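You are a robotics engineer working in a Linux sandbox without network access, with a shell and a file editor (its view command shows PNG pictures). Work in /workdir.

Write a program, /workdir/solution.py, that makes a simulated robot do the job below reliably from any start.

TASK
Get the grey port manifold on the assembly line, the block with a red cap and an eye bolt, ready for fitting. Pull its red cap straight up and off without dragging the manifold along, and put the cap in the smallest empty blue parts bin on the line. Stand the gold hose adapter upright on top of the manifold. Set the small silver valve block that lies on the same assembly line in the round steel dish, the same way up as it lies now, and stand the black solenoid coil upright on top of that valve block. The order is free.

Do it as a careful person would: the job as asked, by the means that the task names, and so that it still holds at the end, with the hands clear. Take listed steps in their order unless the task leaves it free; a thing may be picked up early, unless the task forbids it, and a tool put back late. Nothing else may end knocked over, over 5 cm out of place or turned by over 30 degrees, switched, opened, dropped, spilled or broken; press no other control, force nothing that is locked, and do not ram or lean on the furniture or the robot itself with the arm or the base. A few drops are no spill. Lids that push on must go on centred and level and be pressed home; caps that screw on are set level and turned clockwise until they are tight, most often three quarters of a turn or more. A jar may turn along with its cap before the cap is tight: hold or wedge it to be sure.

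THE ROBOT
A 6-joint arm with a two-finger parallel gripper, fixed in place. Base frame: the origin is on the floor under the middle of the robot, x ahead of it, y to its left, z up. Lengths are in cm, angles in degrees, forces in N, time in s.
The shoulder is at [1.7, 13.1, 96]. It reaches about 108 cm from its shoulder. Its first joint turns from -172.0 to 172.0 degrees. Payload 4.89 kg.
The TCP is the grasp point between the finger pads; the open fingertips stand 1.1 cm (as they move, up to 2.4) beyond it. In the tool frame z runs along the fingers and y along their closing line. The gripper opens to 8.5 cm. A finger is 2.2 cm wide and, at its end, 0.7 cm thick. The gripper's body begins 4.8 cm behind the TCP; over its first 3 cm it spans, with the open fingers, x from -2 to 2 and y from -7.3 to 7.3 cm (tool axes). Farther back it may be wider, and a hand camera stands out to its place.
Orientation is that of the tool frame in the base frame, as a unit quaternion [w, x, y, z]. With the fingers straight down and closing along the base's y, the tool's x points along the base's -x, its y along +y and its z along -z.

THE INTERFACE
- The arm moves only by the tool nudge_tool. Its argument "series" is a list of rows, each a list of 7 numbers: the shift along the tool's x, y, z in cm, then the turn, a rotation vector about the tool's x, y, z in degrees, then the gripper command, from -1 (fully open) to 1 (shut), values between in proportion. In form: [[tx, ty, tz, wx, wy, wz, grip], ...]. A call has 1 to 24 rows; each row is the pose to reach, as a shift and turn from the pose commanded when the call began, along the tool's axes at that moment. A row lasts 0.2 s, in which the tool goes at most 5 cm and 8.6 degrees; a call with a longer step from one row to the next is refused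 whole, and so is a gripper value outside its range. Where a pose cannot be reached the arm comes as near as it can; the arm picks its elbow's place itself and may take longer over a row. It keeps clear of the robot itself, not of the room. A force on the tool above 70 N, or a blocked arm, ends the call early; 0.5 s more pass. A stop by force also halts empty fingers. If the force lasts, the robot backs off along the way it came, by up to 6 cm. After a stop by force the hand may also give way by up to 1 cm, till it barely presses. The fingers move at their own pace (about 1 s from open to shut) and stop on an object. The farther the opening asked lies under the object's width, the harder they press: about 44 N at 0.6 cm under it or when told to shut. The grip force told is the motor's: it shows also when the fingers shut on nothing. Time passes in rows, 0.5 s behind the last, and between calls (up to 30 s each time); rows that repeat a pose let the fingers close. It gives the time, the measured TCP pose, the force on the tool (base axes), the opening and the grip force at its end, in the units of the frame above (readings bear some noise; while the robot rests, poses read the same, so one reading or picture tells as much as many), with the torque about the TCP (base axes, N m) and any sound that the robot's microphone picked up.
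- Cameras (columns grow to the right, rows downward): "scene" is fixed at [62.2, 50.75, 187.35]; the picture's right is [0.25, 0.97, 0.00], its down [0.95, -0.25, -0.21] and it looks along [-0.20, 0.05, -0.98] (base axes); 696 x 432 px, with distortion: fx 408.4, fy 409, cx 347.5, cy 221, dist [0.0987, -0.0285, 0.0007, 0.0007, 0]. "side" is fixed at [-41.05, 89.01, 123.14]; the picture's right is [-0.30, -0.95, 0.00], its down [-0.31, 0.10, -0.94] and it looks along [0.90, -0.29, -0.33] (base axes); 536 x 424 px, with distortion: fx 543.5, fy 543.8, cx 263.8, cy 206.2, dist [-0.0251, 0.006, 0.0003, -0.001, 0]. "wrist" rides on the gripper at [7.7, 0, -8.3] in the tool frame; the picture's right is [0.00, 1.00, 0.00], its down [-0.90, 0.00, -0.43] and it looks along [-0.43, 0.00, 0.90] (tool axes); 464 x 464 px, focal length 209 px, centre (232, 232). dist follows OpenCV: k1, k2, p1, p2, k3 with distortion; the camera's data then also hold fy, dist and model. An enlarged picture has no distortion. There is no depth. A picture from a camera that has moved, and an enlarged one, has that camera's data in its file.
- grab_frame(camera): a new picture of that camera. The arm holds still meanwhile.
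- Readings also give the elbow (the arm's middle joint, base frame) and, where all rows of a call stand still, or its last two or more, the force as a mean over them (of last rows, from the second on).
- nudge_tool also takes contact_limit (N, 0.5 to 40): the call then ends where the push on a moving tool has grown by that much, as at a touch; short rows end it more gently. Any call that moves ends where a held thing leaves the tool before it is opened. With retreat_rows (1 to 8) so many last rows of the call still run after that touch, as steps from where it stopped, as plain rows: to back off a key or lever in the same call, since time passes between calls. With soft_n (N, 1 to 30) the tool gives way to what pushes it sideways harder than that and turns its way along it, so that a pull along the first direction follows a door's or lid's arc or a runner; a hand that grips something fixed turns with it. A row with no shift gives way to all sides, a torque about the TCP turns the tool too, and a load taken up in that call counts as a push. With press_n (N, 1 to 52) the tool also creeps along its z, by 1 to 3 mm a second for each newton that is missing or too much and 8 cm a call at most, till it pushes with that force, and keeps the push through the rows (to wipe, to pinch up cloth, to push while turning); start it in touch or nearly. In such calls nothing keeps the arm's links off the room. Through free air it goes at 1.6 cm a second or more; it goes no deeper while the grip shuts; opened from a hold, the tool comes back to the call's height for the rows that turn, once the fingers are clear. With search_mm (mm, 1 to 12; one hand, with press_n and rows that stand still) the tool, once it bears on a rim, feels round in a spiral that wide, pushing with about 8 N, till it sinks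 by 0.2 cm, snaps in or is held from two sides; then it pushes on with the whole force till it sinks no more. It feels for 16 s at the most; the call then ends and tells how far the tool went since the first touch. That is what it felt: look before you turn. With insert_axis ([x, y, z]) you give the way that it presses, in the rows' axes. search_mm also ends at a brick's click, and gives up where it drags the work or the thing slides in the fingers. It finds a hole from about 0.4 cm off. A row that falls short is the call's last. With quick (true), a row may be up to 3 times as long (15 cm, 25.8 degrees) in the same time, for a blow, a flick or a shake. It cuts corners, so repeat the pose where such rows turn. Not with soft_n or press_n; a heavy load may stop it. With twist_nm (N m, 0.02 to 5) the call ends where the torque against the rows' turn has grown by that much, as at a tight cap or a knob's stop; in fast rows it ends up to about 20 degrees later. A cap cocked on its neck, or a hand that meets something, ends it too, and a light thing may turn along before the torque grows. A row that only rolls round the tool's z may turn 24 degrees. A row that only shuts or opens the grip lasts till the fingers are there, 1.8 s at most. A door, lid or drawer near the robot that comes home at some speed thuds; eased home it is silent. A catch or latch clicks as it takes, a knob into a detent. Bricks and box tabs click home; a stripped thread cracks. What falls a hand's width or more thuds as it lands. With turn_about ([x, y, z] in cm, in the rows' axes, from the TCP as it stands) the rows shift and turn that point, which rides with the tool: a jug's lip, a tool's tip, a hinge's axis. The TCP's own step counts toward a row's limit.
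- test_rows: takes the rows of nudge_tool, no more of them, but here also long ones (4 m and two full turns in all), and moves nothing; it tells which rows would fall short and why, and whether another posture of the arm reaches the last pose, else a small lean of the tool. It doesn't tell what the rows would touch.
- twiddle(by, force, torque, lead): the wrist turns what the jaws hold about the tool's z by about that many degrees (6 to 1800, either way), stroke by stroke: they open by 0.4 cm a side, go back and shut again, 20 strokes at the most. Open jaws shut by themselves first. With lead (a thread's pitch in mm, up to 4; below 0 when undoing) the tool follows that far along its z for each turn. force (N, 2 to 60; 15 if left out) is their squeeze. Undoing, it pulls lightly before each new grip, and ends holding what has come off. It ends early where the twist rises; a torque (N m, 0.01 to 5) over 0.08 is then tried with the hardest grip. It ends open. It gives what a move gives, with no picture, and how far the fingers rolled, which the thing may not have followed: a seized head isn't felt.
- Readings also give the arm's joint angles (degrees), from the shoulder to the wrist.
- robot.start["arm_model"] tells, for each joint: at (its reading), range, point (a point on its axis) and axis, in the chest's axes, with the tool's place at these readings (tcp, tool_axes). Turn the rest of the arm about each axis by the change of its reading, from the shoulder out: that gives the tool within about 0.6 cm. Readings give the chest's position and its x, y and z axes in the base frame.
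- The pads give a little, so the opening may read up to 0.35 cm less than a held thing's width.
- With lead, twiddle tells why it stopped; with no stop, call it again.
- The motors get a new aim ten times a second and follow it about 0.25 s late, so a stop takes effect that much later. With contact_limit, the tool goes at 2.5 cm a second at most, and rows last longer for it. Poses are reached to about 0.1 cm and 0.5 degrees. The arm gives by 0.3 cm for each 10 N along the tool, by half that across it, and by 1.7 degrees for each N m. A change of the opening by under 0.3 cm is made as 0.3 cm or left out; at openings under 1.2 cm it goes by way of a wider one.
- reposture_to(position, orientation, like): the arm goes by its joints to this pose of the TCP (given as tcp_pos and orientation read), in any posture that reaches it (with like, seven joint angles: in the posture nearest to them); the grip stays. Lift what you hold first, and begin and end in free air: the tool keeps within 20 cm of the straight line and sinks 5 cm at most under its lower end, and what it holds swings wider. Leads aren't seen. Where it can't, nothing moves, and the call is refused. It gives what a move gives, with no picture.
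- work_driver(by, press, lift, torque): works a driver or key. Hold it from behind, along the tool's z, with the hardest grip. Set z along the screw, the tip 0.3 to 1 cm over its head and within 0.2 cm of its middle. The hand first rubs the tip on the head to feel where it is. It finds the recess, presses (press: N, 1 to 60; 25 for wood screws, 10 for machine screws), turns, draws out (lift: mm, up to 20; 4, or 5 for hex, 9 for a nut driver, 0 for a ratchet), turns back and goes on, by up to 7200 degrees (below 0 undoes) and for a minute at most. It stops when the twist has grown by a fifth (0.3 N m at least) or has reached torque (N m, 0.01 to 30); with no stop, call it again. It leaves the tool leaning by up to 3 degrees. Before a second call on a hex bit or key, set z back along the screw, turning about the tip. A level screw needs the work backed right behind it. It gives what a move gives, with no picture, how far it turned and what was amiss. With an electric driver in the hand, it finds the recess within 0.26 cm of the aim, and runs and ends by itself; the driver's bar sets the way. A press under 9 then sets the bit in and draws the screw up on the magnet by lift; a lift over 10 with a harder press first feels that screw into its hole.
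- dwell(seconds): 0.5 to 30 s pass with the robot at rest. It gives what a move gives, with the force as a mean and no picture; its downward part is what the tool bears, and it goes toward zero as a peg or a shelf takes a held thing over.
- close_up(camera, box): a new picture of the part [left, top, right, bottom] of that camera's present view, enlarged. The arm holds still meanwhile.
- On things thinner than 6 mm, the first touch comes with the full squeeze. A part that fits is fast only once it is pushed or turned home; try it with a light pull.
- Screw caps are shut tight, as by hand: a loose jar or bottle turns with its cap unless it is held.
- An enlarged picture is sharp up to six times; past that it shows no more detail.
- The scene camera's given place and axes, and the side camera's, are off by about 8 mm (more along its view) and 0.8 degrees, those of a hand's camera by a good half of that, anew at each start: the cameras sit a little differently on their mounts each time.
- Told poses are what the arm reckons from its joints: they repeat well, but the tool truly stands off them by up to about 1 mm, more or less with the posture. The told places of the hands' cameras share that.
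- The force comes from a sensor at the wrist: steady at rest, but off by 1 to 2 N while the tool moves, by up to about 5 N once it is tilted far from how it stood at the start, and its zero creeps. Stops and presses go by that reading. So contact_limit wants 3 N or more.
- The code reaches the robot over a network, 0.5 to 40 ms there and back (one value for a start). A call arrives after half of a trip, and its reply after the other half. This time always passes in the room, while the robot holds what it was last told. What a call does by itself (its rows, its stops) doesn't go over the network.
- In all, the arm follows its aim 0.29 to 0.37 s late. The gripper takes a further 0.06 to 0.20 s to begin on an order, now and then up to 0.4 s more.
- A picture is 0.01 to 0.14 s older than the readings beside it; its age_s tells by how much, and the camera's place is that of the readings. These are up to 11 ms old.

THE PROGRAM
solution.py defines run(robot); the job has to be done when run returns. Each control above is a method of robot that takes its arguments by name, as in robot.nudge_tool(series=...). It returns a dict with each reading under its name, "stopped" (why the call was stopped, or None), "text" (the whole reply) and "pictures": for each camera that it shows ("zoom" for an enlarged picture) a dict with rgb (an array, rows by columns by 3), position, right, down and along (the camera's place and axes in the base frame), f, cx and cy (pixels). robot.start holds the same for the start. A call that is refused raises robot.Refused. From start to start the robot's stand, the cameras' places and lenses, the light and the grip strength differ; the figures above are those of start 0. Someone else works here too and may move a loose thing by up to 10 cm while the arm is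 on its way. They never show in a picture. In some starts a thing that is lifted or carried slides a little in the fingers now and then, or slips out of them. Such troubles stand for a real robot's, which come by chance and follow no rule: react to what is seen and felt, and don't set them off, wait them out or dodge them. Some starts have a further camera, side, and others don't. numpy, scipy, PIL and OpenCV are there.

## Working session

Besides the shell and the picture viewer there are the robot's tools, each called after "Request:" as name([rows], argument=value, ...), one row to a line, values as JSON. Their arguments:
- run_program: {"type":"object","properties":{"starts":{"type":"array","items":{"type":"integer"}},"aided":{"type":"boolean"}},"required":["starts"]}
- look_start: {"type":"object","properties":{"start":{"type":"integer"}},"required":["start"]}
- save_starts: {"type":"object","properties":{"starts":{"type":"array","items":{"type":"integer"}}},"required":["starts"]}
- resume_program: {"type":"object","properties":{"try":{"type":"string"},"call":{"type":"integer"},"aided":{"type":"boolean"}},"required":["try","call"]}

Start 0 reads:
time_s: 0.0
tcp_pos: [44.13, 26.66, 112.14]
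orientation: [0.001, 0.0, 1.0, 0.0]
contact_force: [0.0, 0.0, 0.0]
wrist_torque: [0.0, 0.0, 0.0]
grip_width: 8.53
grasp_force: 0.1
joint angles: [18.2, -6.3, 0.0, 99.0, 92.9, 90.0, 18.2]
elbow: [1.4, -0.8, 138.22]
chest position: [-0.0, 0.01, 95.99]
chest axes: [[1.0, -0.0002, 0.0], [0.0002, 1.0, 0.0], [0.0, 0.0, 1.0]]
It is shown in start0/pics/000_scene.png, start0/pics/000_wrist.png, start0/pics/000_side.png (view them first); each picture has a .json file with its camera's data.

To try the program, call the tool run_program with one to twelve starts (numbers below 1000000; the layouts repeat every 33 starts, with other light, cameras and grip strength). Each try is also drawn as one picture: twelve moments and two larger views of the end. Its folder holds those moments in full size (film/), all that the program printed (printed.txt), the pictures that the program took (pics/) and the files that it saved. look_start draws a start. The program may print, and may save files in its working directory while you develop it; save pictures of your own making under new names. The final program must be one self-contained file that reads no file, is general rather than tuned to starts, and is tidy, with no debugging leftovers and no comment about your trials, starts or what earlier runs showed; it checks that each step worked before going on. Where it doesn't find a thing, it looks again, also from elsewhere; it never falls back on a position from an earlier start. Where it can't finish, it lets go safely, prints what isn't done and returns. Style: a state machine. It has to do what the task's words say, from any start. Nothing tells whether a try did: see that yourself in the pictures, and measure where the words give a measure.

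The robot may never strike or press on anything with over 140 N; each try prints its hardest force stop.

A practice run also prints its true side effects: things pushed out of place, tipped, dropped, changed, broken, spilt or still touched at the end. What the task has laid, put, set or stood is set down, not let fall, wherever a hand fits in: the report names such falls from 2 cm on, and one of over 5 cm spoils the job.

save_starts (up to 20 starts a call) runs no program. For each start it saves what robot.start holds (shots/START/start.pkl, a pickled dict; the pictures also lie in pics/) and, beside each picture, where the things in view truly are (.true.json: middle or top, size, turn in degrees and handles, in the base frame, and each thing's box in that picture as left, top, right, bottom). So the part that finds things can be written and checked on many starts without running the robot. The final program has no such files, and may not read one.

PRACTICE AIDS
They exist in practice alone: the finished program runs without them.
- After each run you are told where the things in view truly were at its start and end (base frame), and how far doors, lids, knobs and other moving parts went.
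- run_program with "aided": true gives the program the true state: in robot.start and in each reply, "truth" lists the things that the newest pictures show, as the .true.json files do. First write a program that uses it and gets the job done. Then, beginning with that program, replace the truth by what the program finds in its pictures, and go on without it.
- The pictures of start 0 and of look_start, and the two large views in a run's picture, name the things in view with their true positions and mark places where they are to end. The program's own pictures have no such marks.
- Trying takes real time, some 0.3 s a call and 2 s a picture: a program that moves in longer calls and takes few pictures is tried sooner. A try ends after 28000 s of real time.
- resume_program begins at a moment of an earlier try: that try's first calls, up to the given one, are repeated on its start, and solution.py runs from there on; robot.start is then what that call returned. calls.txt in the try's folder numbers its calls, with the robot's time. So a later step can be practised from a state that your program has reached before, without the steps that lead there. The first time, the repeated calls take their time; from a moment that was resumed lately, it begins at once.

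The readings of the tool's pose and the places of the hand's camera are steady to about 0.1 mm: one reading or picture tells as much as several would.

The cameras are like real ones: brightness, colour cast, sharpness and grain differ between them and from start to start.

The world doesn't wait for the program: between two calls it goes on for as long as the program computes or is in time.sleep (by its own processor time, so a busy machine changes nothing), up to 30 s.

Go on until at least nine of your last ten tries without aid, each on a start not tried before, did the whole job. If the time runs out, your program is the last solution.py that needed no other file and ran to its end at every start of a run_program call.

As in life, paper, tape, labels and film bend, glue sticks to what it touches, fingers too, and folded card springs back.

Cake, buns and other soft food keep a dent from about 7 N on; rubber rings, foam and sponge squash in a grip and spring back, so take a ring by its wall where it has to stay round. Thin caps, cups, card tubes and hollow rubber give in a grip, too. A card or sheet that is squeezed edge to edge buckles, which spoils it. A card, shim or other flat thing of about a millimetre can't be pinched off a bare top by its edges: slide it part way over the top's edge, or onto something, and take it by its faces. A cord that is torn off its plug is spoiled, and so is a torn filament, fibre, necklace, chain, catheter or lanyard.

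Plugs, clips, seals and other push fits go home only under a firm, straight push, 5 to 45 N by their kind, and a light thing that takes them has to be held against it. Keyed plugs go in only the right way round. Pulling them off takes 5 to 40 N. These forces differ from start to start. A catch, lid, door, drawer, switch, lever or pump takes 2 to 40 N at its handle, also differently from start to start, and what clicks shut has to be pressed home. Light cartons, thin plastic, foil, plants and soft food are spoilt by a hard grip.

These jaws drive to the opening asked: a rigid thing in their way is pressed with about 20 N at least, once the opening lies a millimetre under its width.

```bash
cd /workdir; ls -laR . | head -50; for f in start0/pics/*.json; do echo $f; cat $f; echo; done; nproc; free -g; python3 -V; pip list 2>/dev/null
```

```text
.:
total 16
drwxr-xr-x  4 agent agent 4096 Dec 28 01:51 .
drwxr-xr-x 22 root  root  4096 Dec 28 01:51 ..
drwxr-xr-x  2 agent agent 4096 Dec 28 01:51 pics
drwxr-xr-x  3 agent agent 4096 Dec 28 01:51 start0

./pics:
total 8
drwxr-xr-x 2 agent agent 4096 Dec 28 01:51 .
drwxr-xr-x 4 agent agent 4096 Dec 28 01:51 ..

./start0:
total 12
drwxr-xr-x 3 agent agent 4096 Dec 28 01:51 .
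drwxr-xr-x 4 agent agent 4096 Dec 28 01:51 ..
drwxr-xr-x 2 agent agent 4096 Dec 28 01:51 pics

./start0/pics:
total 1112
drwxr-xr-x 2 agent agent   4096 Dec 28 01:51 .
drwxr-xr-x 3 agent agent   4096 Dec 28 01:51 ..
-rw-r--r-- 1 agent agent    272 Jan  1  1970 000_scene.json
-rw-r--r-- 1 agent agent 423598 Jan  1  1970 000_scene.png
-rw-r--r-- 1 agent agent    274 Jan  1  1970 000_side.json
-rw-r--r-- 1 agent agent 386874 Jan  1  1970 000_side.png
-rw-r--r-- 1 agent agent    191 Jan  1  1970 000_wrist.json
-rw-r--r-- 1 agent agent 300225 Jan  1  1970 000_wrist.png
start0/pics/000_scene.json
{"position": [62.2, 50.75, 187.35], "right": [0.2519, 0.9677, 0.0], "down": [0.9459, -0.2462, -0.2113], "along": [-0.2045, 0.0532, -0.9774], "f": 408.4, "cx": 347.5, "cy": 221.0, "fy": 409.0, "dist": [0.0987, -0.0285, 0.0007, 0.0007, 0], "model": "radial", "age_s": 0.059}
start0/pics/000_side.json
{"position": [-41.05, 89.01, 123.14], "right": [-0.304, -0.9527, 0.0], "down": [-0.3126, 0.0998, -0.9446], "along": [0.8999, -0.2871, -0.3282], "f": 543.5, "cx": 263.8, "cy": 206.2, "fy": 543.8, "dist": [-0.0251, 0.006, 0.0003, -0.001, 0], "model": "radial", "age_s": 0.069}
start0/pics/000_wrist.json
{"position": [36.34, 26.71, 120.44], "right": [-0.0011, 1.0, -0.0004], "down": [0.9018, 0.0011, 0.4321], "along": [0.4321, 0.0, -0.9018], "f": 209.0, "cx": 232.0, "cy": 232.0, "age_s": 0.044}
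2
               total        used        free      shared  buff/cache   available
Mem:               3           0           3           0           0           3
Swap:              0           0           0
Python 3.13.15
```

View /workdir/start0/pics/000_scene.png

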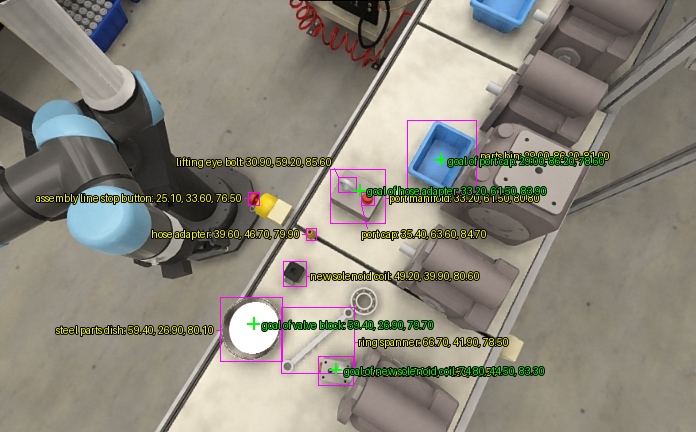

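View /workdir/start0/pics/000_wrist.png

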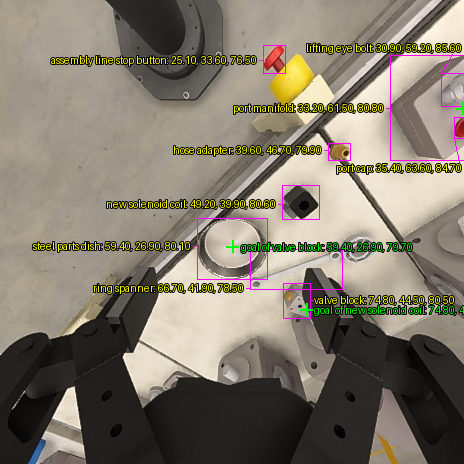

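View /workdir/start0/pics/000_side.png

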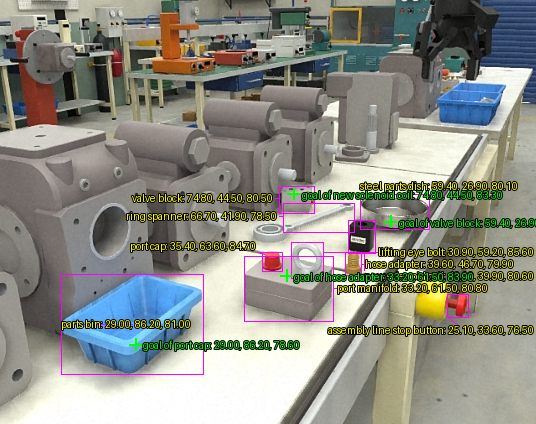

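Request:
save_starts(starts=[0,1,2,3,4,5,6,7,8,9,10,11,12,13,14,15,16,17,18,19])

```text
shots/0: start.pkl, pics/000_scene.true.json, pics/000_wrist.true.json, pics/000_side.true.json
shots/1: start.pkl, pics/000_scene.true.json, pics/000_wrist.true.json, pics/000_side.true.json
shots/2: start.pkl, pics/000_scene.true.json, pics/000_wrist.true.json, pics/000_side.true.json
shots/3: start.pkl, pics/000_scene.true.json, pics/000_wrist.true.json, pics/000_side.true.json
shots/4: start.pkl, pics/000_scene.true.json, pics/000_wrist.true.json, pics/000_side.true.json
shots/5: start.pkl, pics/000_scene.true.json, pics/000_wrist.true.json, pics/000_side.true.json
shots/6: start.pkl, pics/000_scene.true.json, pics/000_wrist.true.json, pics/000_side.true.json
shots/7: start.pkl, pics/000_scene.true.json, pics/000_wrist.true.json, pics/000_side.true.json
shots/8: start.pkl, pics/000_scene.true.json, pics/000_wrist.true.json, pics/000_side.true.json
shots/9: start.pkl, pics/000_scene.true.json, pics/000_wrist.true.json, pics/000_side.true.json
shots/10: start.pkl, pics/000_scene.true.json, pics/000_wrist.true.json, pics/000_side.true.json
shots/11: start.pkl, pics/000_scene.true.json, pics/000_wrist.true.json, pics/000_side.true.json
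shots/12: start.pkl, pics/000_scene.true.json, pics/000_wrist.true.json, pics/000_side.true.json
shots/13: start.pkl, pics/000_scene.true.json, pics/000_wrist.true.json, pics/000_side.true.json
shots/14: start.pkl, pics/000_scene.true.json, pics/000_wrist.true.json, pics/000_side.true.json
shots/15: start.pkl, pics/000_scene.true.json, pics/000_wrist.true.json, pics/000_side.true.json
shots/16: start.pkl, pics/000_scene.true.json, pics/000_wrist.true.json, pics/000_side.true.json
shots/17: start.pkl, pics/000_scene.true.json, pics/000_wrist.true.json, pics/000_side.true.json
shots/18: start.pkl, pics/000_scene.true.json, pics/000_wrist.true.json, pics/000_side.true.json
shots/19: start.pkl, pics/000_scene.true.json, pics/000_wrist.true.json, pics/000_side.true.json
```

```bash
cd /workdir; ls -R shots | head -40; python3 -c "
import numpy, scipy, cv2, PIL; print(numpy.__version__, scipy.__version__, cv2.__version__, PIL.__version__)
import pkgutil; print([m.name for m in pkgutil.iter_modules() if 'site-packages' in str(m.module_finder)])"; which gcc g++ cc
```

```text
shots:
0
1
10
11
12
13
14
15
16
17
18
19
2
3
4
5
6
7
8
9

shots/0:
pics
start.pkl

shots/0/pics:
000_scene.json
000_scene.png
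000_scene.true.json
000_side.json
000_side.png
000_side.true.json
000_wrist.json
000_wrist.png
000_wrist.true.json

shots/1:
pics
start.pkl
2.3.5 1.16.1 4.12.0 12.3.0
['OpenGL', 'PIL', 'absl', 'etils', 'fsspec', 'glfw', 'importlib_resources', 'mujoco', 'numpy', 'scipy', 'typing_extensions', 'zipp']which: no gcc in (/usr/local/sbin:/usr/local/bin:/usr/sbin:/usr/bin:/sbin:/bin)
which: no g++ in (/usr/local/sbin:/usr/local/bin:/usr/sbin:/usr/bin:/sbin:/bin)
which: no cc in (/usr/local/sbin:/usr/local/bin:/usr/sbin:/usr/bin:/sbin:/bin)
```

Request:
save_starts(starts=[20,21,22,23,24,25,26,27,28,29,30,31,32,33,34,35,36,37,38,39])

```text
shots/20: start.pkl, pics/000_scene.true.json, pics/000_wrist.true.json, pics/000_side.true.json
shots/21: start.pkl, pics/000_scene.true.json, pics/000_wrist.true.json, pics/000_side.true.json
shots/22: start.pkl, pics/000_scene.true.json, pics/000_wrist.true.json, pics/000_side.true.json
shots/23: start.pkl, pics/000_scene.true.json, pics/000_wrist.true.json, pics/000_side.true.json
shots/24: start.pkl, pics/000_scene.true.json, pics/000_wrist.true.json, pics/000_side.true.json
shots/25: start.pkl, pics/000_scene.true.json, pics/000_wrist.true.json, pics/000_side.true.json
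shots/26: start.pkl, pics/000_scene.true.json, pics/000_wrist.true.json, pics/000_side.true.json
shots/27: start.pkl, pics/000_scene.true.json, pics/000_wrist.true.json, pics/000_side.true.json
shots/28: start.pkl, pics/000_scene.true.json, pics/000_wrist.true.json, pics/000_side.true.json
shots/29: start.pkl, pics/000_scene.true.json, pics/000_wrist.true.json, pics/000_side.true.json
shots/30: start.pkl, pics/000_scene.true.json, pics/000_wrist.true.json, pics/000_side.true.json
shots/31: start.pkl, pics/000_scene.true.json, pics/000_wrist.true.json, pics/000_side.true.json
shots/32: start.pkl, pics/000_scene.true.json, pics/000_wrist.true.json, pics/000_side.true.json
shots/33: start.pkl, pics/000_scene.true.json, pics/000_wrist.true.json, pics/000_side.true.json
shots/34: start.pkl, pics/000_scene.true.json, pics/000_wrist.true.json, pics/000_side.true.json
shots/35: start.pkl, pics/000_scene.true.json, pics/000_wrist.true.json, pics/000_side.true.json
shots/36: start.pkl, pics/000_scene.true.json, pics/000_wrist.true.json, pics/000_side.true.json
shots/37: start.pkl, pics/000_scene.true.json, pics/000_wrist.true.json, pics/000_side.true.json
shots/38: start.pkl, pics/000_scene.true.json, pics/000_wrist.true.json, pics/000_side.true.json
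shots/39: start.pkl, pics/000_scene.true.json, pics/000_wrist.true.json, pics/000_side.true.json
```

```bash
cd /workdir; cat shots/0/pics/000_scene.true.json; echo; python3 -c "
import pickle,pprint
d=pickle.load(open('shots/0/start.pkl','rb'))
for k,v in d.items():
    if k=='pictures':
        for c,p in v.items(): print(c,{a:(b if a!='rgb' else b.shape) for a,b in p.items()})
    else: print(k, v)
"
```

```text
{"time_s": 0.0, "things": [{"name": "port manifold", "centre": [33.2, 61.5, 80.8], "size": [12.0, 9.0, 5.6], "yaw": 45.0, "tilt": 0, "foot_top_z": [78.0, 83.6], "box": [330, 169, 385, 223]}, {"name": "port cap", "centre": [35.4, 63.6, 84.7], "size": [3.3, 3.2, 2.2], "yaw": 45.0, "tilt": 0, "foot_top_z": [83.6, 85.8], "box": [361, 192, 374, 205]}, {"name": "parts bin", "centre": [29.0, 86.2, 81.0], "size": [12.5, 17.0, 6.0], "yaw": 45.0, "tilt": 0, "foot_top_z": [78.0, 84.0], "box": [407, 120, 476, 192]}, {"name": "hose adapter", "centre": [39.6, 46.7, 79.9], "size": [3.1, 2.7, 3.8], "yaw": 45.0, "tilt": 0, "foot_top_z": [78.0, 81.8], "box": [306, 228, 316, 240]}, {"name": "valve block", "centre": [74.8, 44.5, 80.5], "size": [7.0, 5.0, 5.0], "yaw": 65.0, "tilt": 0, "foot_top_z": [78.0, 83.0], "box": [318, 356, 353, 385]}, {"name": "steel parts dish", "centre": [59.4, 26.9, 80.1], "size": [15.0, 14.6, 4.2], "yaw": 45.0, "tilt": 0, "foot_top_z": [78.0, 82.2], "box": [220, 297, 282, 361]}, {"name": "new solenoid coil", "centre": [49.2, 39.9, 80.6], "size": [4.4, 5.6, 5.2], "yaw": 45.0, "tilt": 0, "foot_top_z": [78.0, 83.2], "box": [283, 261, 306, 286]}, {"name": "assembly line stop button", "centre": [25.1, 33.6, 76.5], "handles": [[25.1, 33.6, 76.5]], "moves": "slides", "axis": [0.71, 0.71, 0.0], "now": 0.0, "shut_open": [0.0, 1.0], "box": [248, 192, 259, 205]},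 {"name": "ring spanner", "centre": [66.7, 41.9, 78.5], "size": [23.0, 3.2, 1.1], "yaw": 115.0, "tilt": 0, "foot_top_z": [78.0, 79.1], "box": [281, 307, 354, 373]}, {"name": "lifting eye bolt", "centre": [30.9, 59.2, 85.6], "size": [5.8, 2.6, 7.9], "yaw": 45.0, "tilt": 0, "foot_top_z": [81.6, 89.5], "box": [338, 177, 356, 192]}]}
stopped None
text time_s: 0.0
tcp_pos: [44.13, 26.66, 112.14]
orientation: [0.001, 0.0, 1.0, 0.0]
contact_force: [0.0, 0.0, 0.0]
wrist_torque: [0.0, 0.0, 0.0]
grip_width: 8.53
grasp_force: 0.1
joint angles: [18.2, -6.3, 0.0, 99.0, 92.9, 90.0, 18.2]
elbow: [1.4, -0.8, 138.22]
chest position: [-0.0, 0.01, 95.99]
chest axes: [[1.0, -0.0002, 0.0], [0.0002, 1.0, 0.0], [0.0, 0.0, 1.0]]
time_s 0.0
tcp_pos [44.13, 26.66, 112.14]
orientation [0.001, 0.0, 1.0, 0.0]
contact_force [0.0, 0.0, 0.0]
wrist_torque [0.0, 0.0, 0.0]
grip_width 8.53
grasp_force 0.1
joint angles [18.2, -6.3, 0.0, 99.0, 92.9, 90.0, 18.2]
elbow [1.4, -0.8, 138.22]
chest position [-0.0, 0.01, 95.99]
chest axes [[1.0, -0.0002, 0.0], [0.0002, 1.0, 0.0], [0.0, 0.0, 1.0]]
scene {'position': array([ 62.2 ,  50.75, 187.35]), 'right': array([0.2519, 0.9677, 0.    ]), 'down': array([ 0.9459, -0.2462, -0.2113]), 'along': array([-0.2045,  0.0532, -0.9774]), 'f': 408.4, 'cx': 347.5, 'cy': 221.0, 'fy': 409.0, 'dist': array([ 0.0987, -0.0285,  0.0007,  0.0007,  0.    ]), 'model': 'radial', 'age_s': 0.059, 'rgb': (432, 696, 3)}
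wrist {'position': array([ 36.34,  26.71, 120.44]), 'right': array([-1.1e-03,  1.0e+00, -4.0e-04]), 'down': array([0.9018, 0.0011, 0.4321]), 'along': array([ 0.4321,  0.    , -0.9018]), 'f': 209.0, 'cx': 232.0, 'cy': 232.0, 'age_s': 0.044, 'rgb': (464, 464, 3)}
side {'position': array([-41.05,  89.01, 123.14]), 'right': array([-0.304 , -0.9527,  0.    ]), 'down': array([-0.3126,  0.0998, -0.9446]), 'along': array([ 0.8999, -0.2871, -0.3282]), 'f': 543.5, 'cx': 263.8, 'cy': 206.2, 'fy': 543.8, 'dist': array([-0.0251,  0.006 ,  0.0003, -0.001 ,  0.    ]), 'model': 'radial', 'age_s': 0.069, 'rgb': (424, 536, 3)}
arm_model {'at': [18.24, -6.26, 0.0, 99.03, 92.86, 89.99, 18.24], 'range': [[-170.0, 170.0], [-95.0, 112.0], [0.0, 0.0], [2.0, 164.0], [-66.0, 273.0], [-170.0, 170.0], [-175.0, 175.0]], 'point': [[6.0, 0.0, 0.0], [1.68, 13.11, 0.0], [1.68, 13.11, 0.0], [1.38, -0.79, 42.25], [38.57, 11.47, 40.35], [34.59, 23.53, 40.35], [44.1, 26.67, 30.37]], 'axis': [[0.0, 0.0, 1.0], [-0.313, 0.9497, 0.0], [0.0, 0.0, 0.0], [-0.313, 0.9497, 0.0], [0.313, -0.9497, 0.0], [-0.9497, -0.313, -0.0015], [0.0014, 0.0006, -1.0]], 'slides': [False, False, False, False, False, False, False], 'tcp': [44.12, 26.68, 16.16], 'tool_axes': [[-1.0, 0.0, -0.0014], [0.0, 1.0, 0.0006], [0.0014, 0.0006, -1.0]]}
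```

```bash
cd /workdir; mkdir -p dev; cat > dev/summ.py <<'E'
import json,pickle,glob,os,sys
import numpy as np
for s in range(40):
    d=pickle.load(open(f'shots/{s}/start.pkl','rb'))
    th={}
    for c in ('scene','wrist','side'):
        f=f'shots/{s}/pics/000_{c}.true.json'
        if os.path.exists(f):
            for t in json.load(open(f))['things']:
                th.setdefault(t['name'],[t,[]])[1].append(c[:2])
    print('==',s,d['tcp_pos'],d['orientation'],list(d['pictures']),d['pictures']['scene']['position'],d['pictures']['scene']['rgb'].shape,d['pictures']['scene']['f'],d['pictures']['wrist']['f'],d['pictures']['wrist']['rgb'].shape, d['arm_model']['point'][1], d['chest position'])
    if s<8:
      for n,(t,c) in th.items():
        print('   ',n,t['centre'],t.get('size'),t.get('yaw'),t.get('tilt'),t.get('foot_top_z'),c)
E
python3 dev/summ.py
```

```text
== 0 [44.13, 26.66, 112.14] [0.001, 0.0, 1.0, 0.0] ['scene', 'wrist', 'side'] [ 62.2   50.75 187.35] (432, 696, 3) 408.4 209.0 (464, 464, 3) [1.68, 13.11, 0.0] [-0.0, 0.01, 95.99]
    port manifold [33.2, 61.5, 80.8] [12.0, 9.0, 5.6] 45.0 0 [78.0, 83.6] ['sc', 'wr', 'si']
    port cap [35.4, 63.6, 84.7] [3.3, 3.2, 2.2] 45.0 0 [83.6, 85.8] ['sc', 'wr', 'si']
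    parts bin [29.0, 86.2, 81.0] [12.5, 17.0, 6.0] 45.0 0 [78.0, 84.0] ['sc', 'wr', 'si']
    hose adapter [39.6, 46.7, 79.9] [3.1, 2.7, 3.8] 45.0 0 [78.0, 81.8] ['sc', 'wr', 'si']
    valve block [74.8, 44.5, 80.5] [7.0, 5.0, 5.0] 65.0 0 [78.0, 83.0] ['sc', 'wr', 'si']
    steel parts dish [59.4, 26.9, 80.1] [15.0, 14.6, 4.2] 45.0 0 [78.0, 82.2] ['sc', 'wr', 'si']
    new solenoid coil [49.2, 39.9, 80.6] [4.4, 5.6, 5.2] 45.0 0 [78.0, 83.2] ['sc', 'wr', 'si']
    assembly line stop button [25.1, 33.6, 76.5] None None None None ['sc', 'wr', 'si']
    ring spanner [66.7, 41.9, 78.5] [23.0, 3.2, 1.1] 115.0 0 [78.0, 79.1] ['sc', 'wr', 'si']
    lifting eye bolt [30.9, 59.2, 85.6] [5.8, 2.6, 7.9] 45.0 0 [81.6, 89.5] ['sc', 'wr', 'si']
== 1 [40.26, -28.69, 113.15] [0.0, 0.0, 1.0, 0.0] ['scene', 'wrist', 'side'] [ 64.73  -9.07 189.72] (432, 696, 3) 378.6 209.0 (464, 464, 3) [17.63, 7.43, 0.0] [-0.0, -0.01, 95.99]
    port manifold [62.0, 10.0, 80.8] [12.0, 9.0, 5.6] 0.0 0 [78.0, 83.6] ['sc', 'wr', 'si']
    port cap [65.0, 10.0, 84.7] [3.3, 3.2, 2.2] 0.0 0 [83.6, 85.8] ['sc', 'wr', 'si']
    parts bin [76.5, 30.5, 81.0] [12.5, 17.0, 6.0] 0.0 0 [78.0, 84.0] ['sc', 'wr', 'si']
    hose adapter [56.0, -5.0, 79.9] [3.1, 2.7, 3.8] 0.0 0 [78.0, 81.8] ['sc', 'wr', 'si']
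    valve block [79.3, -31.4, 80.5] [7.0, 5.0, 5.0] 20.0 0 [78.0, 83.0] ['sc', 'wr', 'si']
    steel parts dish [56.0, -33.0, 80.1] [15.0, 14.6, 4.2] 0.0 0 [78.0, 82.2] ['sc', 'wr', 'si']
    new solenoid coil [58.0, -16.6, 80.6] [4.4, 5.6, 5.2] 0.0 0 [78.0, 83.2] ['sc', 'wr', 'si']
    assembly line stop button [36.5, -4.0, 76.5] None None None None ['sc', 'wr', 'si']
== 2 [52.55, 0.08, 111.82] [0.001, 0.001, 1.0, 0.0] ['scene', 'wrist', 'side'] [ 77.82 -22.87 182.55] (432, 696, 3) 417.6 209.0 (464, 464, 3) [9.95, 13.22, 0.0] [-0.01, -0.01, 96.02]
    port manifold [62.0, 20.0, 80.8] [12.0, 9.0, 5.6] 0.0 0 [78.0, 83.6] ['sc', 'wr', 'si']
    port cap [65.0, 20.0, 84.7] [3.3, 3.2, 2.2] 0.0 0 [83.6, 85.8] ['sc', 'wr', 'si']
    parts bin [76.5, 40.5, 81.0] [12.5, 17.0, 6.0] 0.0 0 [78.0, 84.0] ['sc', 'wr', 'si']
    hose adapter [56.0, 5.0, 79.9] [3.1, 2.7, 3.8] 0.0 0 [78.0, 81.8] ['sc', 'wr', 'si']
    valve block [79.3, -21.4, 80.5] [7.0, 5.0, 5.0] 20.0 0 [78.0, 83.0] ['sc', 'wr', 'si']
    steel parts dish [56.0, -23.0, 80.1] [15.0, 14.6, 4.2] 0.0 0 [78.0, 82.2] ['sc', 'wr', 'si']
    new solenoid coil [58.0, -6.6, 80.6] [4.4, 5.6, 5.2] 0.0 0 [78.0, 83.2] ['sc', 'wr', 'si']
    lifting eye bolt [58.7, 20.0, 85.6] [5.8, 2.6, 7.9] 0.0 0 [81.6, 89.5] ['sc', 'wr', 'si']
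    assembly line stop button [36.5, 6.0, 76.5] None None None None ['sc', 'wr', 'si']
    ball bearing [77.3, -3.4, 78.9] [7.2, 7.2, 1.7] 0.0 0 [78.0, 79.7] ['sc', 'wr', 'si']
    ring spanner [71.8, -17.5, 78.5] [23.0, 3.2, 1.1] 70.0 0 [78.0, 79.1] ['sc', 'wr', 'si']
== 3 [57.26, 14.99, 115.74] [0.0, 0.0, 1.0, 0.0] ['scene', 'wrist', 'side'] [ 36.53  75.35 187.33] (432, 696, 3) 388.4 209.0 (464, 464, 3) [5.57, 13.79, 0.0] [0.02, -0.0, 96.01]
    port manifold [33.2, 61.5, 80.8] [12.0, 9.0, 5.6] 45.0 0 [78.0, 83.6] ['sc', 'wr', 'si']
    port cap [35.4, 63.6, 84.7] [3.3, 3.2, 2.2] 45.0 0 [83.6, 85.8] ['sc', 'wr', 'si']
    parts bin [29.0, 86.2, 81.0] [12.5, 17.0, 6.0] 45.0 0 [78.0, 84.0] ['sc', 'wr', 'si']
    hose adapter [39.6, 46.7, 79.9] [3.1, 2.7, 3.8] 45.0 0 [78.0, 81.8] ['sc', 'wr', 'si']
    valve block [74.8, 44.5, 80.5] [7.0, 5.0, 5.0] 65.0 0 [78.0, 83.0] ['sc', 'wr', 'si']
    steel parts dish [59.4, 26.9, 80.1] [15.0, 14.6, 4.2] 45.0 0 [78.0, 82.2] ['sc', 'wr', 'si']
    new solenoid coil [49.2, 39.9, 80.6] [4.4, 5.6, 5.2] 45.0 0 [78.0, 83.2] ['sc', 'wr', 'si']
== 4 [54.52, -12.99, 115.8] [0.001, 0.0, 1.0, 0.0] ['scene', 'wrist', 'side'] [ 82.27   5.37 187.33] (432, 696, 3) 555.7 209.0 (464, 464, 3) [13.0, 11.9, 0.0] [0.02, 0.01, 96.01]
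    port manifold [62.0, 10.0, 80.8] [12.0, 9.0, 5.6] 0.0 0 [78.0, 83.6] ['sc', 'wr', 'si']
    port cap [65.0, 10.0, 84.7] [3.3, 3.2, 2.2] 0.0 0 [83.6, 85.8] ['sc', 'wr', 'si']
    parts bin [76.5, 30.5, 81.0] [12.5, 17.0, 6.0] 0.0 0 [78.0, 84.0] ['sc', 'wr', 'si']
    hose adapter [56.0, -5.0, 79.9] [3.1, 2.7, 3.8] 0.0 0 [78.0, 81.8] ['sc', 'wr', 'si']
    valve block [79.3, -31.4, 80.5] [7.0, 5.0, 5.0] 20.0 0 [78.0, 83.0] ['sc', 'wr', 'si']
    steel parts dish [56.0, -33.0, 80.1] [15.0, 14.6, 4.2] 0.0 0 [78.0, 82.2] ['sc', 'wr', 'si']
    new solenoid coil [58.0, -16.6, 80.6] [4.4, 5.6, 5.2] 0.0 0 [78.0, 83.2] ['sc', 'wr', 'si']
    lifting eye bolt [58.7, 10.0, 85.6] [5.8, 2.6, 7.9] 0.0 0 [81.6, 89.5] ['sc', 'wr', 'si']
    ball bearing [77.3, -13.4, 78.9] [7.2, 7.2, 1.7] 0.0 0 [78.0, 79.7] ['sc', 'wr', 'si']
    ring spanner [71.8, -27.5, 78.5] [23.0, 3.2, 1.1] 70.0 0 [78.0, 79.1] ['sc', 'wr', 'si']
    assembly line stop button [36.5, -4.0, 76.5] None None None None ['sc', 'wr', 'si']
== 5 [42.92, 27.37, 107.83] [0.001, 0.001, 1.0, 0.001] ['scene', 'wrist', 'side'] [ 59.95  29.88 187.88] (432, 696, 3) 406.6 209.0 (464, 464, 3) [1.38, 13.0, 0.0] [0.01, -0.02, 96.0]
    port manifold [62.0, 20.0, 80.8] [12.0, 9.0, 5.6] 0.0 0 [78.0, 83.6] ['sc', 'wr', 'si']
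    port cap [65.0, 20.0, 84.7] [3.3, 3.2, 2.2] 0.0 0 [83.6, 85.8] ['sc', 'wr', 'si']
    parts bin [76.5, 40.5, 81.0] [12.5, 17.0, 6.0] 0.0 0 [78.0, 84.0] ['sc', 'wr', 'si']
    hose adapter [56.0, 5.0, 79.9] [3.1, 2.7, 3.8] 0.0 0 [78.0, 81.8] ['sc', 'wr', 'si']
    valve block [79.3, -21.4, 80.5] [7.0, 5.0, 5.0] 20.0 0 [78.0, 83.0] ['sc', 'wr', 'si']
    steel parts dish [56.0, -23.0, 80.1] [15.0, 14.6, 4.2] 0.0 0 [78.0, 82.2] ['sc', 'wr', 'si']
    new solenoid coil [58.0, -6.6, 80.6] [4.4, 5.6, 5.2] 0.0 0 [78.0, 83.2] ['sc', 'wr', 'si']
    lifting eye bolt [58.7, 20.0, 85.6] [5.8, 2.6, 7.9] 0.0 0 [81.6, 89.5] ['sc', 'wr', 'si']
    assembly line stop button [36.5, 6.0, 76.5] None None None None ['sc', 'wr', 'si']
== 6 [26.6, 35.03, 112.17] [0.001, 0.0, 1.0, 0.0] ['scene', 'wrist', 'side'] [ 67.09  56.48 185.91] (432, 696, 3) 441.5 209.0 (464, 464, 3) [-2.93, 10.52, 0.0] [-0.0, 0.0, 96.01]
    port manifold [33.2, 61.5, 80.8] [12.0, 9.0, 5.6] 45.0 0 [78.0, 83.6] ['sc', 'wr', 'si']
    port cap [35.4, 63.6, 84.7] [3.3, 3.2, 2.2] 45.0 0 [83.6, 85.8] ['sc', 'wr', 'si']
    parts bin [29.0, 86.2, 81.0] [12.5, 17.0, 6.0] 45.0 0 [78.0, 84.0] ['sc', 'wr', 'si']
    hose adapter [39.6, 46.7, 79.9] [3.1, 2.7, 3.8] 45.0 0 [78.0, 81.8] ['sc', 'wr', 'si']
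    valve block [74.8, 44.5, 80.5] [7.0, 5.0, 5.0] 65.0 0 [78.0, 83.0] ['sc', 'wr', 'si']
    steel parts dish [59.4, 26.9, 80.1] [15.0, 14.6, 4.2] 45.0 0 [78.0, 82.2] ['sc', 'wr', 'si']
    new solenoid coil [49.2, 39.9, 80.6] [4.4, 5.6, 5.2] 45.0 0 [78.0, 83.2] ['sc', 'wr', 'si']
    assembly line stop button [25.1, 33.6, 76.5] None None None None ['sc', 'wr', 'si']
    lifting eye bolt [30.9, 59.2, 85.6] [5.8, 2.6, 7.9] 45.0 0 [81.6, 89.5] ['sc', 'wr', 'si']
== 7 [40.56, 28.72, 105.64] [-0.001, 0.0, 1.0, 0.0] ['scene', 'wrist', 'side'] [ 71.04  14.07 188.39] (432, 696, 3) 406.5 209.0 (464, 464, 3) [0.76, 12.77, 0.0] [0.02, -0.01, 95.99]
    port manifold [62.0, 10.0, 80.8] [12.0, 9.0, 5.6] 0.0 0 [78.0, 83.6] ['sc', 'wr', 'si']
    port cap [65.0, 10.0, 84.7] [3.3, 3.2, 2.2] 0.0 0 [83.6, 85.8] ['sc', 'wr', 'si']
    parts bin [76.5, 30.5, 81.0] [12.5, 17.0, 6.0] 0.0 0 [78.0, 84.0] ['sc', 'wr', 'si']
    hose adapter [56.0, -5.0, 79.9] [3.1, 2.7, 3.8] 0.0 0 [78.0, 81.8] ['sc', 'wr', 'si']
    valve block [79.3, -31.4, 80.5] [7.0, 5.0, 5.0] 20.0 0 [78.0, 83.0] ['sc', 'wr', 'si']
    steel parts dish [56.0, -33.0, 80.1] [15.0, 14.6, 4.2] 0.0 0 [78.0, 82.2] ['sc', 'wr', 'si']
    new solenoid coil [58.0, -16.6, 80.6] [4.4, 5.6, 5.2] 0.0 0 [78.0, 83.2] ['sc', 'wr', 'si']
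    lifting eye bolt [58.7, 10.0, 85.6] [5.8, 2.6, 7.9] 0.0 0 [81.6, 89.5] ['sc', 'wr', 'si']
    assembly line stop button [36.5, -4.0, 76.5] None None None None ['sc', 'wr', 'si']
== 8 [54.02, 22.18, 108.61] [0.0, 0.0, 1.0, 0.0] ['scene', 'wrist', 'side'] [ 66.26  17.63 189.64] (432, 696, 3) 402.0 209.0 (464, 464, 3) [3.58, 13.59, 0.0] [-0.0, -0.02, 95.99]
== 9 [47.2, 22.18, 115.1] [0.001, 0.0, 1.0, 0.0] ['scene', 'wrist', 'side'] [ 16.75  69.59 185.72] (432, 696, 3) 434.5 209.0 (464, 464, 3) [3.21, 13.52, 0.0] [-0.01, -0.01, 95.99]
== 10 [46.86, 42.4, 111.22] [-0.001, 0.001, 1.0, 0.0] ['scene', 'wrist', 'side'] [ 71.56 -17.65 186.16] (432, 696, 3) 380.8 209.0 (464, 464, 3) [-1.49, 11.59, 0.0] [0.01, -0.0, 95.99]
== 11 [43.82, -34.97, 114.93] [0.0, 0.0, 1.0, 0.0] ['scene', 'wrist', 'side'] [ 64.93  44.88 184.04] (432, 696, 3) 388.4 209.0 (464, 464, 3) [17.68, 7.35, 0.0] [-0.02, -0.01, 96.0]
== 12 [15.99, 58.07, 109.71] [0.0, 0.0, 1.0, 0.0] ['scene', 'wrist', 'side'] [ 35.82  83.79 184.72] (432, 696, 3) 391.0 209.0 (464, 464, 3) [-6.71, 5.37, 0.0] [-0.01, -0.01, 96.01]
== 13 [46.16, -40.27, 115.25] [0.0, 0.0, 1.0, 0.0] ['scene', 'wrist', 'side'] [ 54.18   9.71 189.43] (432, 696, 3) 467.1 209.0 (464, 464, 3) [17.8, 7.16, 0.0] [0.01, 0.01, 96.0]
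== 14 [31.65, 34.97, 107.58] [0.0, -0.001, 1.0, -0.001] ['scene', 'wrist', 'side'] [ 71.15  15.91 190.31] (432, 696, 3) 369.1 209.0 (464, 464, 3) [-2.07, 11.2, 0.0] [-0.01, -0.01, 96.0]
== 15 [27.88, 45.07, 108.74] [-0.001, -0.001, 1.0, -0.001] ['scene', 'wrist', 'side'] [ 16.29  72.37 185.01] (432, 696, 3) 413.0 209.0 (464, 464, 3) [-4.35, 9.12, 0.0] [0.01, -0.01, 95.99]
== 16 [53.73, -16.11, 113.19] [0.001, 0.0, 1.0, -0.001] ['scene', 'wrist', 'side'] [ 67.38  14.02 188.76] (432, 696, 3) 394.3 209.0 (464, 464, 3) [13.74, 11.43, 0.0] [-0.01, -0.01, 96.0]
== 17 [49.37, 26.54, 115.85] [0.0, 0.0, 1.0, 0.0] ['scene', 'wrist', 'side'] [ 72.21   9.12 189.42] (432, 696, 3) 537.9 209.0 (464, 464, 3) [2.16, 13.26, 0.0] [0.04, -0.0, 96.01]
== 18 [24.52, 52.56, 108.6] [0.0, 0.0, 1.0, 0.0] ['scene', 'wrist', 'side'] [ 60.9   56.59 187.6 ] (432, 696, 3) 431.6 209.0 (464, 464, 3) [-5.53, 7.59, 0.0] [0.01, 0.01, 96.01]
== 19 [47.57, 17.72, 111.41] [0.0, 0.0, 1.0, 0.0] ['scene', 'wrist', 'side'] [ 73.59 -16.96 187.77] (432, 696, 3) 390.2 209.0 (464, 464, 3) [4.6, 13.73, 0.0] [-0.0, 0.0, 96.0]
== 20 [47.33, -17.15, 109.9] [0.001, 0.001, 1.0, 0.002] ['scene', 'wrist', 'side'] [ 71.49  39.34 184.44] (432, 696, 3) 384.3 209.0 (464, 464, 3) [14.88, 10.56, 0.0] [0.01, 0.01, 95.99]
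== 21 [49.9, 7.0, 110.21] [0.0, 0.0, 1.0, 0.0] ['scene', 'wrist', 'side'] [ 53.73  23.85 222.65] (432, 696, 3) 580.2 209.0 (464, 464, 3) [8.03, 13.65, 0.0] [0.03, 0.01, 95.99]
== 22 [59.74, -3.13, 105.82] [0.001, 0.0, 1.0, 0.0] ['scene', 'wrist', 'side'] [ 80.83   0.8  187.46] (432, 696, 3) 484.2 209.0 (464, 464, 3) [10.21, 13.14, 0.0] [-0.0, -0.0, 96.01]
== 23 [40.3, -35.42, 108.26] [0.0, 0.0, 1.0, 0.0] ['scene', 'wrist', 'side'] [ 30.7    7.74 184.93] (432, 696, 3) 540.5 209.0 (464, 464, 3) [18.15, 6.54, 0.0] [-0.01, -0.0, 95.99]
== 24 [56.28, 0.6, 109.77] [0.001, 0.0, 1.0, 0.0] ['scene', 'wrist', 'side'] [ 65.87  -2.09 189.32] (432, 696, 3) 370.9 209.0 (464, 464, 3) [9.52, 13.34, 0.0] [0.01, -0.0, 96.0]
== 25 [45.8, 23.78, 106.04] [0.0, 0.0, 1.0, 0.0] ['scene', 'wrist', 'side'] [ 77.23  -8.26 188.31] (432, 696, 3) 441.3 209.0 (464, 464, 3) [2.65, 13.39, 0.0] [-0.0, -0.0, 96.01]
== 26 [53.79, 7.8, 109.37] [0.0, 0.001, 1.0, 0.0] ['scene', 'wrist', 'side'] [ 69.19  24.73 188.47] (432, 696, 3) 398.4 209.0 (464, 464, 3) [7.63, 13.7, 0.0] [0.01, -0.0, 96.01]
== 27 [55.35, -8.77, 109.08] [0.0, 0.0, 1.0, 0.0] ['scene', 'wrist', 'side'] [ 77.88 -33.53 182.3 ] (432, 696, 3) 402.6 209.0 (464, 464, 3) [11.96, 12.45, 0.0] [-0.0, 0.0, 96.01]
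== 28 [53.87, -17.92, 109.7] [0.0, 0.0, 1.0, 0.0] ['scene', 'wrist', 'side'] [ 96.46   6.68 182.73] (432, 696, 3) 580.2 209.0 (464, 464, 3) [14.06, 11.2, 0.0] [-0.01, -0.01, 96.02]
== 29 [63.65, -0.88, 105.51] [0.001, 0.001, 1.0, 0.0] ['scene', 'wrist', 'side'] [109.13  -2.81 214.78] (432, 696, 3) 580.2 209.0 (464, 464, 3) [9.41, 13.37, 0.0] [-0.01, 0.02, 96.0]
== 30 [59.18, 7.31, 110.16] [0.002, -0.001, 1.0, 0.001] ['scene', 'wrist', 'side'] [ 84.18 -14.94 183.65] (432, 696, 3) 439.8 209.0 (464, 464, 3) [7.6, 13.71, 0.0] [0.02, 0.01, 96.0]
== 31 [61.77, -11.47, 113.8] [0.0, 0.0, 1.0, 0.0] ['scene', 'wrist', 'side'] [ 47.07  23.97 188.07] (432, 696, 3) 501.4 209.0 (464, 464, 3) [11.89, 12.48, 0.0] [-0.01, 0.0, 96.01]
== 32 [34.99, 30.59, 113.61] [0.0, 0.0, 1.0, 0.0] ['scene', 'wrist', 'side'] [ 76.71   6.82 189.01] (432, 696, 3) 455.6 209.0 (464, 464, 3) [-0.48, 12.18, 0.0] [0.01, -0.02, 96.03]
== 33 [32.55, 33.64, 108.56] [0.0, 0.0, 1.0, 0.0] ['scene', 'wrist', 'side'] [ 24.56  81.43 184.32] (432, 696, 3) 387.6 209.0 (464, 464, 3) [-1.62, 11.51, 0.0] [-0.0, -0.01, 95.99]
== 34 [52.17, 26.69, 111.43] [0.001, 0.0, 1.0, 0.0] ['scene', 'wrist', 'side'] [ 43.67 -29.9  183.84] (432, 696, 3) 373.3 209.0 (464, 464, 3) [2.32, 13.3, 0.0] [0.01, 0.02, 96.02]
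== 35 [31.18, 38.14, 106.06] [0.0, 0.0, 1.0, 0.0] ['scene', 'wrist', 'side'] [ 75.77  -1.43 189.2 ] (432, 696, 3) 377.2 209.0 (464, 464, 3) [-2.78, 10.64, 0.0] [-0.0, 0.01, 95.99]
== 36 [2.77, 54.6, 110.44] [0.0, 0.0, 1.0, 0.0] ['scene', 'wrist', 'side'] [ 43.41  21.21 185.09] (432, 696, 3) 398.4 209.0 (464, 464, 3) [-7.56, 2.58, 0.0] [-0.01, -0.0, 96.01]
== 37 [44.48, 25.99, 107.61] [0.0, -0.002, 1.0, -0.001] ['scene', 'wrist', 'side'] [ 49.65 -27.26 185.64] (432, 696, 3) 365.1 209.0 (464, 464, 3) [1.9, 13.18, 0.0] [-0.01, 0.01, 96.02]
== 38 [48.35, 24.57, 116.03] [0.001, 0.0, 1.0, 0.0] ['scene', 'wrist', 'side'] [ 67.93 -18.45 185.55] (432, 696, 3) 415.6 209.0 (464, 464, 3) [2.6, 13.37, 0.0] [0.01, -0.03, 96.0]
== 39 [44.96, 32.97, 110.72] [0.0, 0.0, 1.0, 0.0] ['scene', 'wrist', 'side'] [ 44.83  71.98 188.02] (432, 696, 3) 444.0 209.0 (464, 464, 3) [0.16, 12.5, 0.0] [0.01, -0.0, 95.99]
```

```bash
cd /workdir; cat > dev/mont.py <<'E'
import pickle,sys,cv2,numpy as np
def mont(ims,cols,w,h):
    out=[]
    for im in ims:
        s=min(w/im.shape[1],h/im.shape[0]); r=cv2.resize(im,None,fx=s,fy=s,interpolation=cv2.INTER_AREA if s<1 else cv2.INTER_CUBIC)
        c=np.zeros((h,w,3),np.uint8); c[:min(h,r.shape[0]),:min(w,r.shape[1])]=r[:h,:w]; out.append(c)
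    while len(out)%cols: out.append(np.zeros((h,w,3),np.uint8))
    return np.vstack([np.hstack(out[i:i+cols]) for i in range(0,len(out),cols)])
if __name__=='__main__':
  for k in range(4):
    ims=[]
    for s in range(k*9,k*9+9):
        d=pickle.load(open(f'shots/{s}/start.pkl','rb'))
        im=d['pictures']['scene']['rgb'][:,:,::-1].copy()
        cv2.putText(im,str(s),(5,25),0,0.9,(0,255,255),2)
        ims.append(im)
    cv2.imwrite(f'dev/m{k}.png',mont(ims,3,660,430))
E
python3 dev/mont.py
```

```text
(no output)
```

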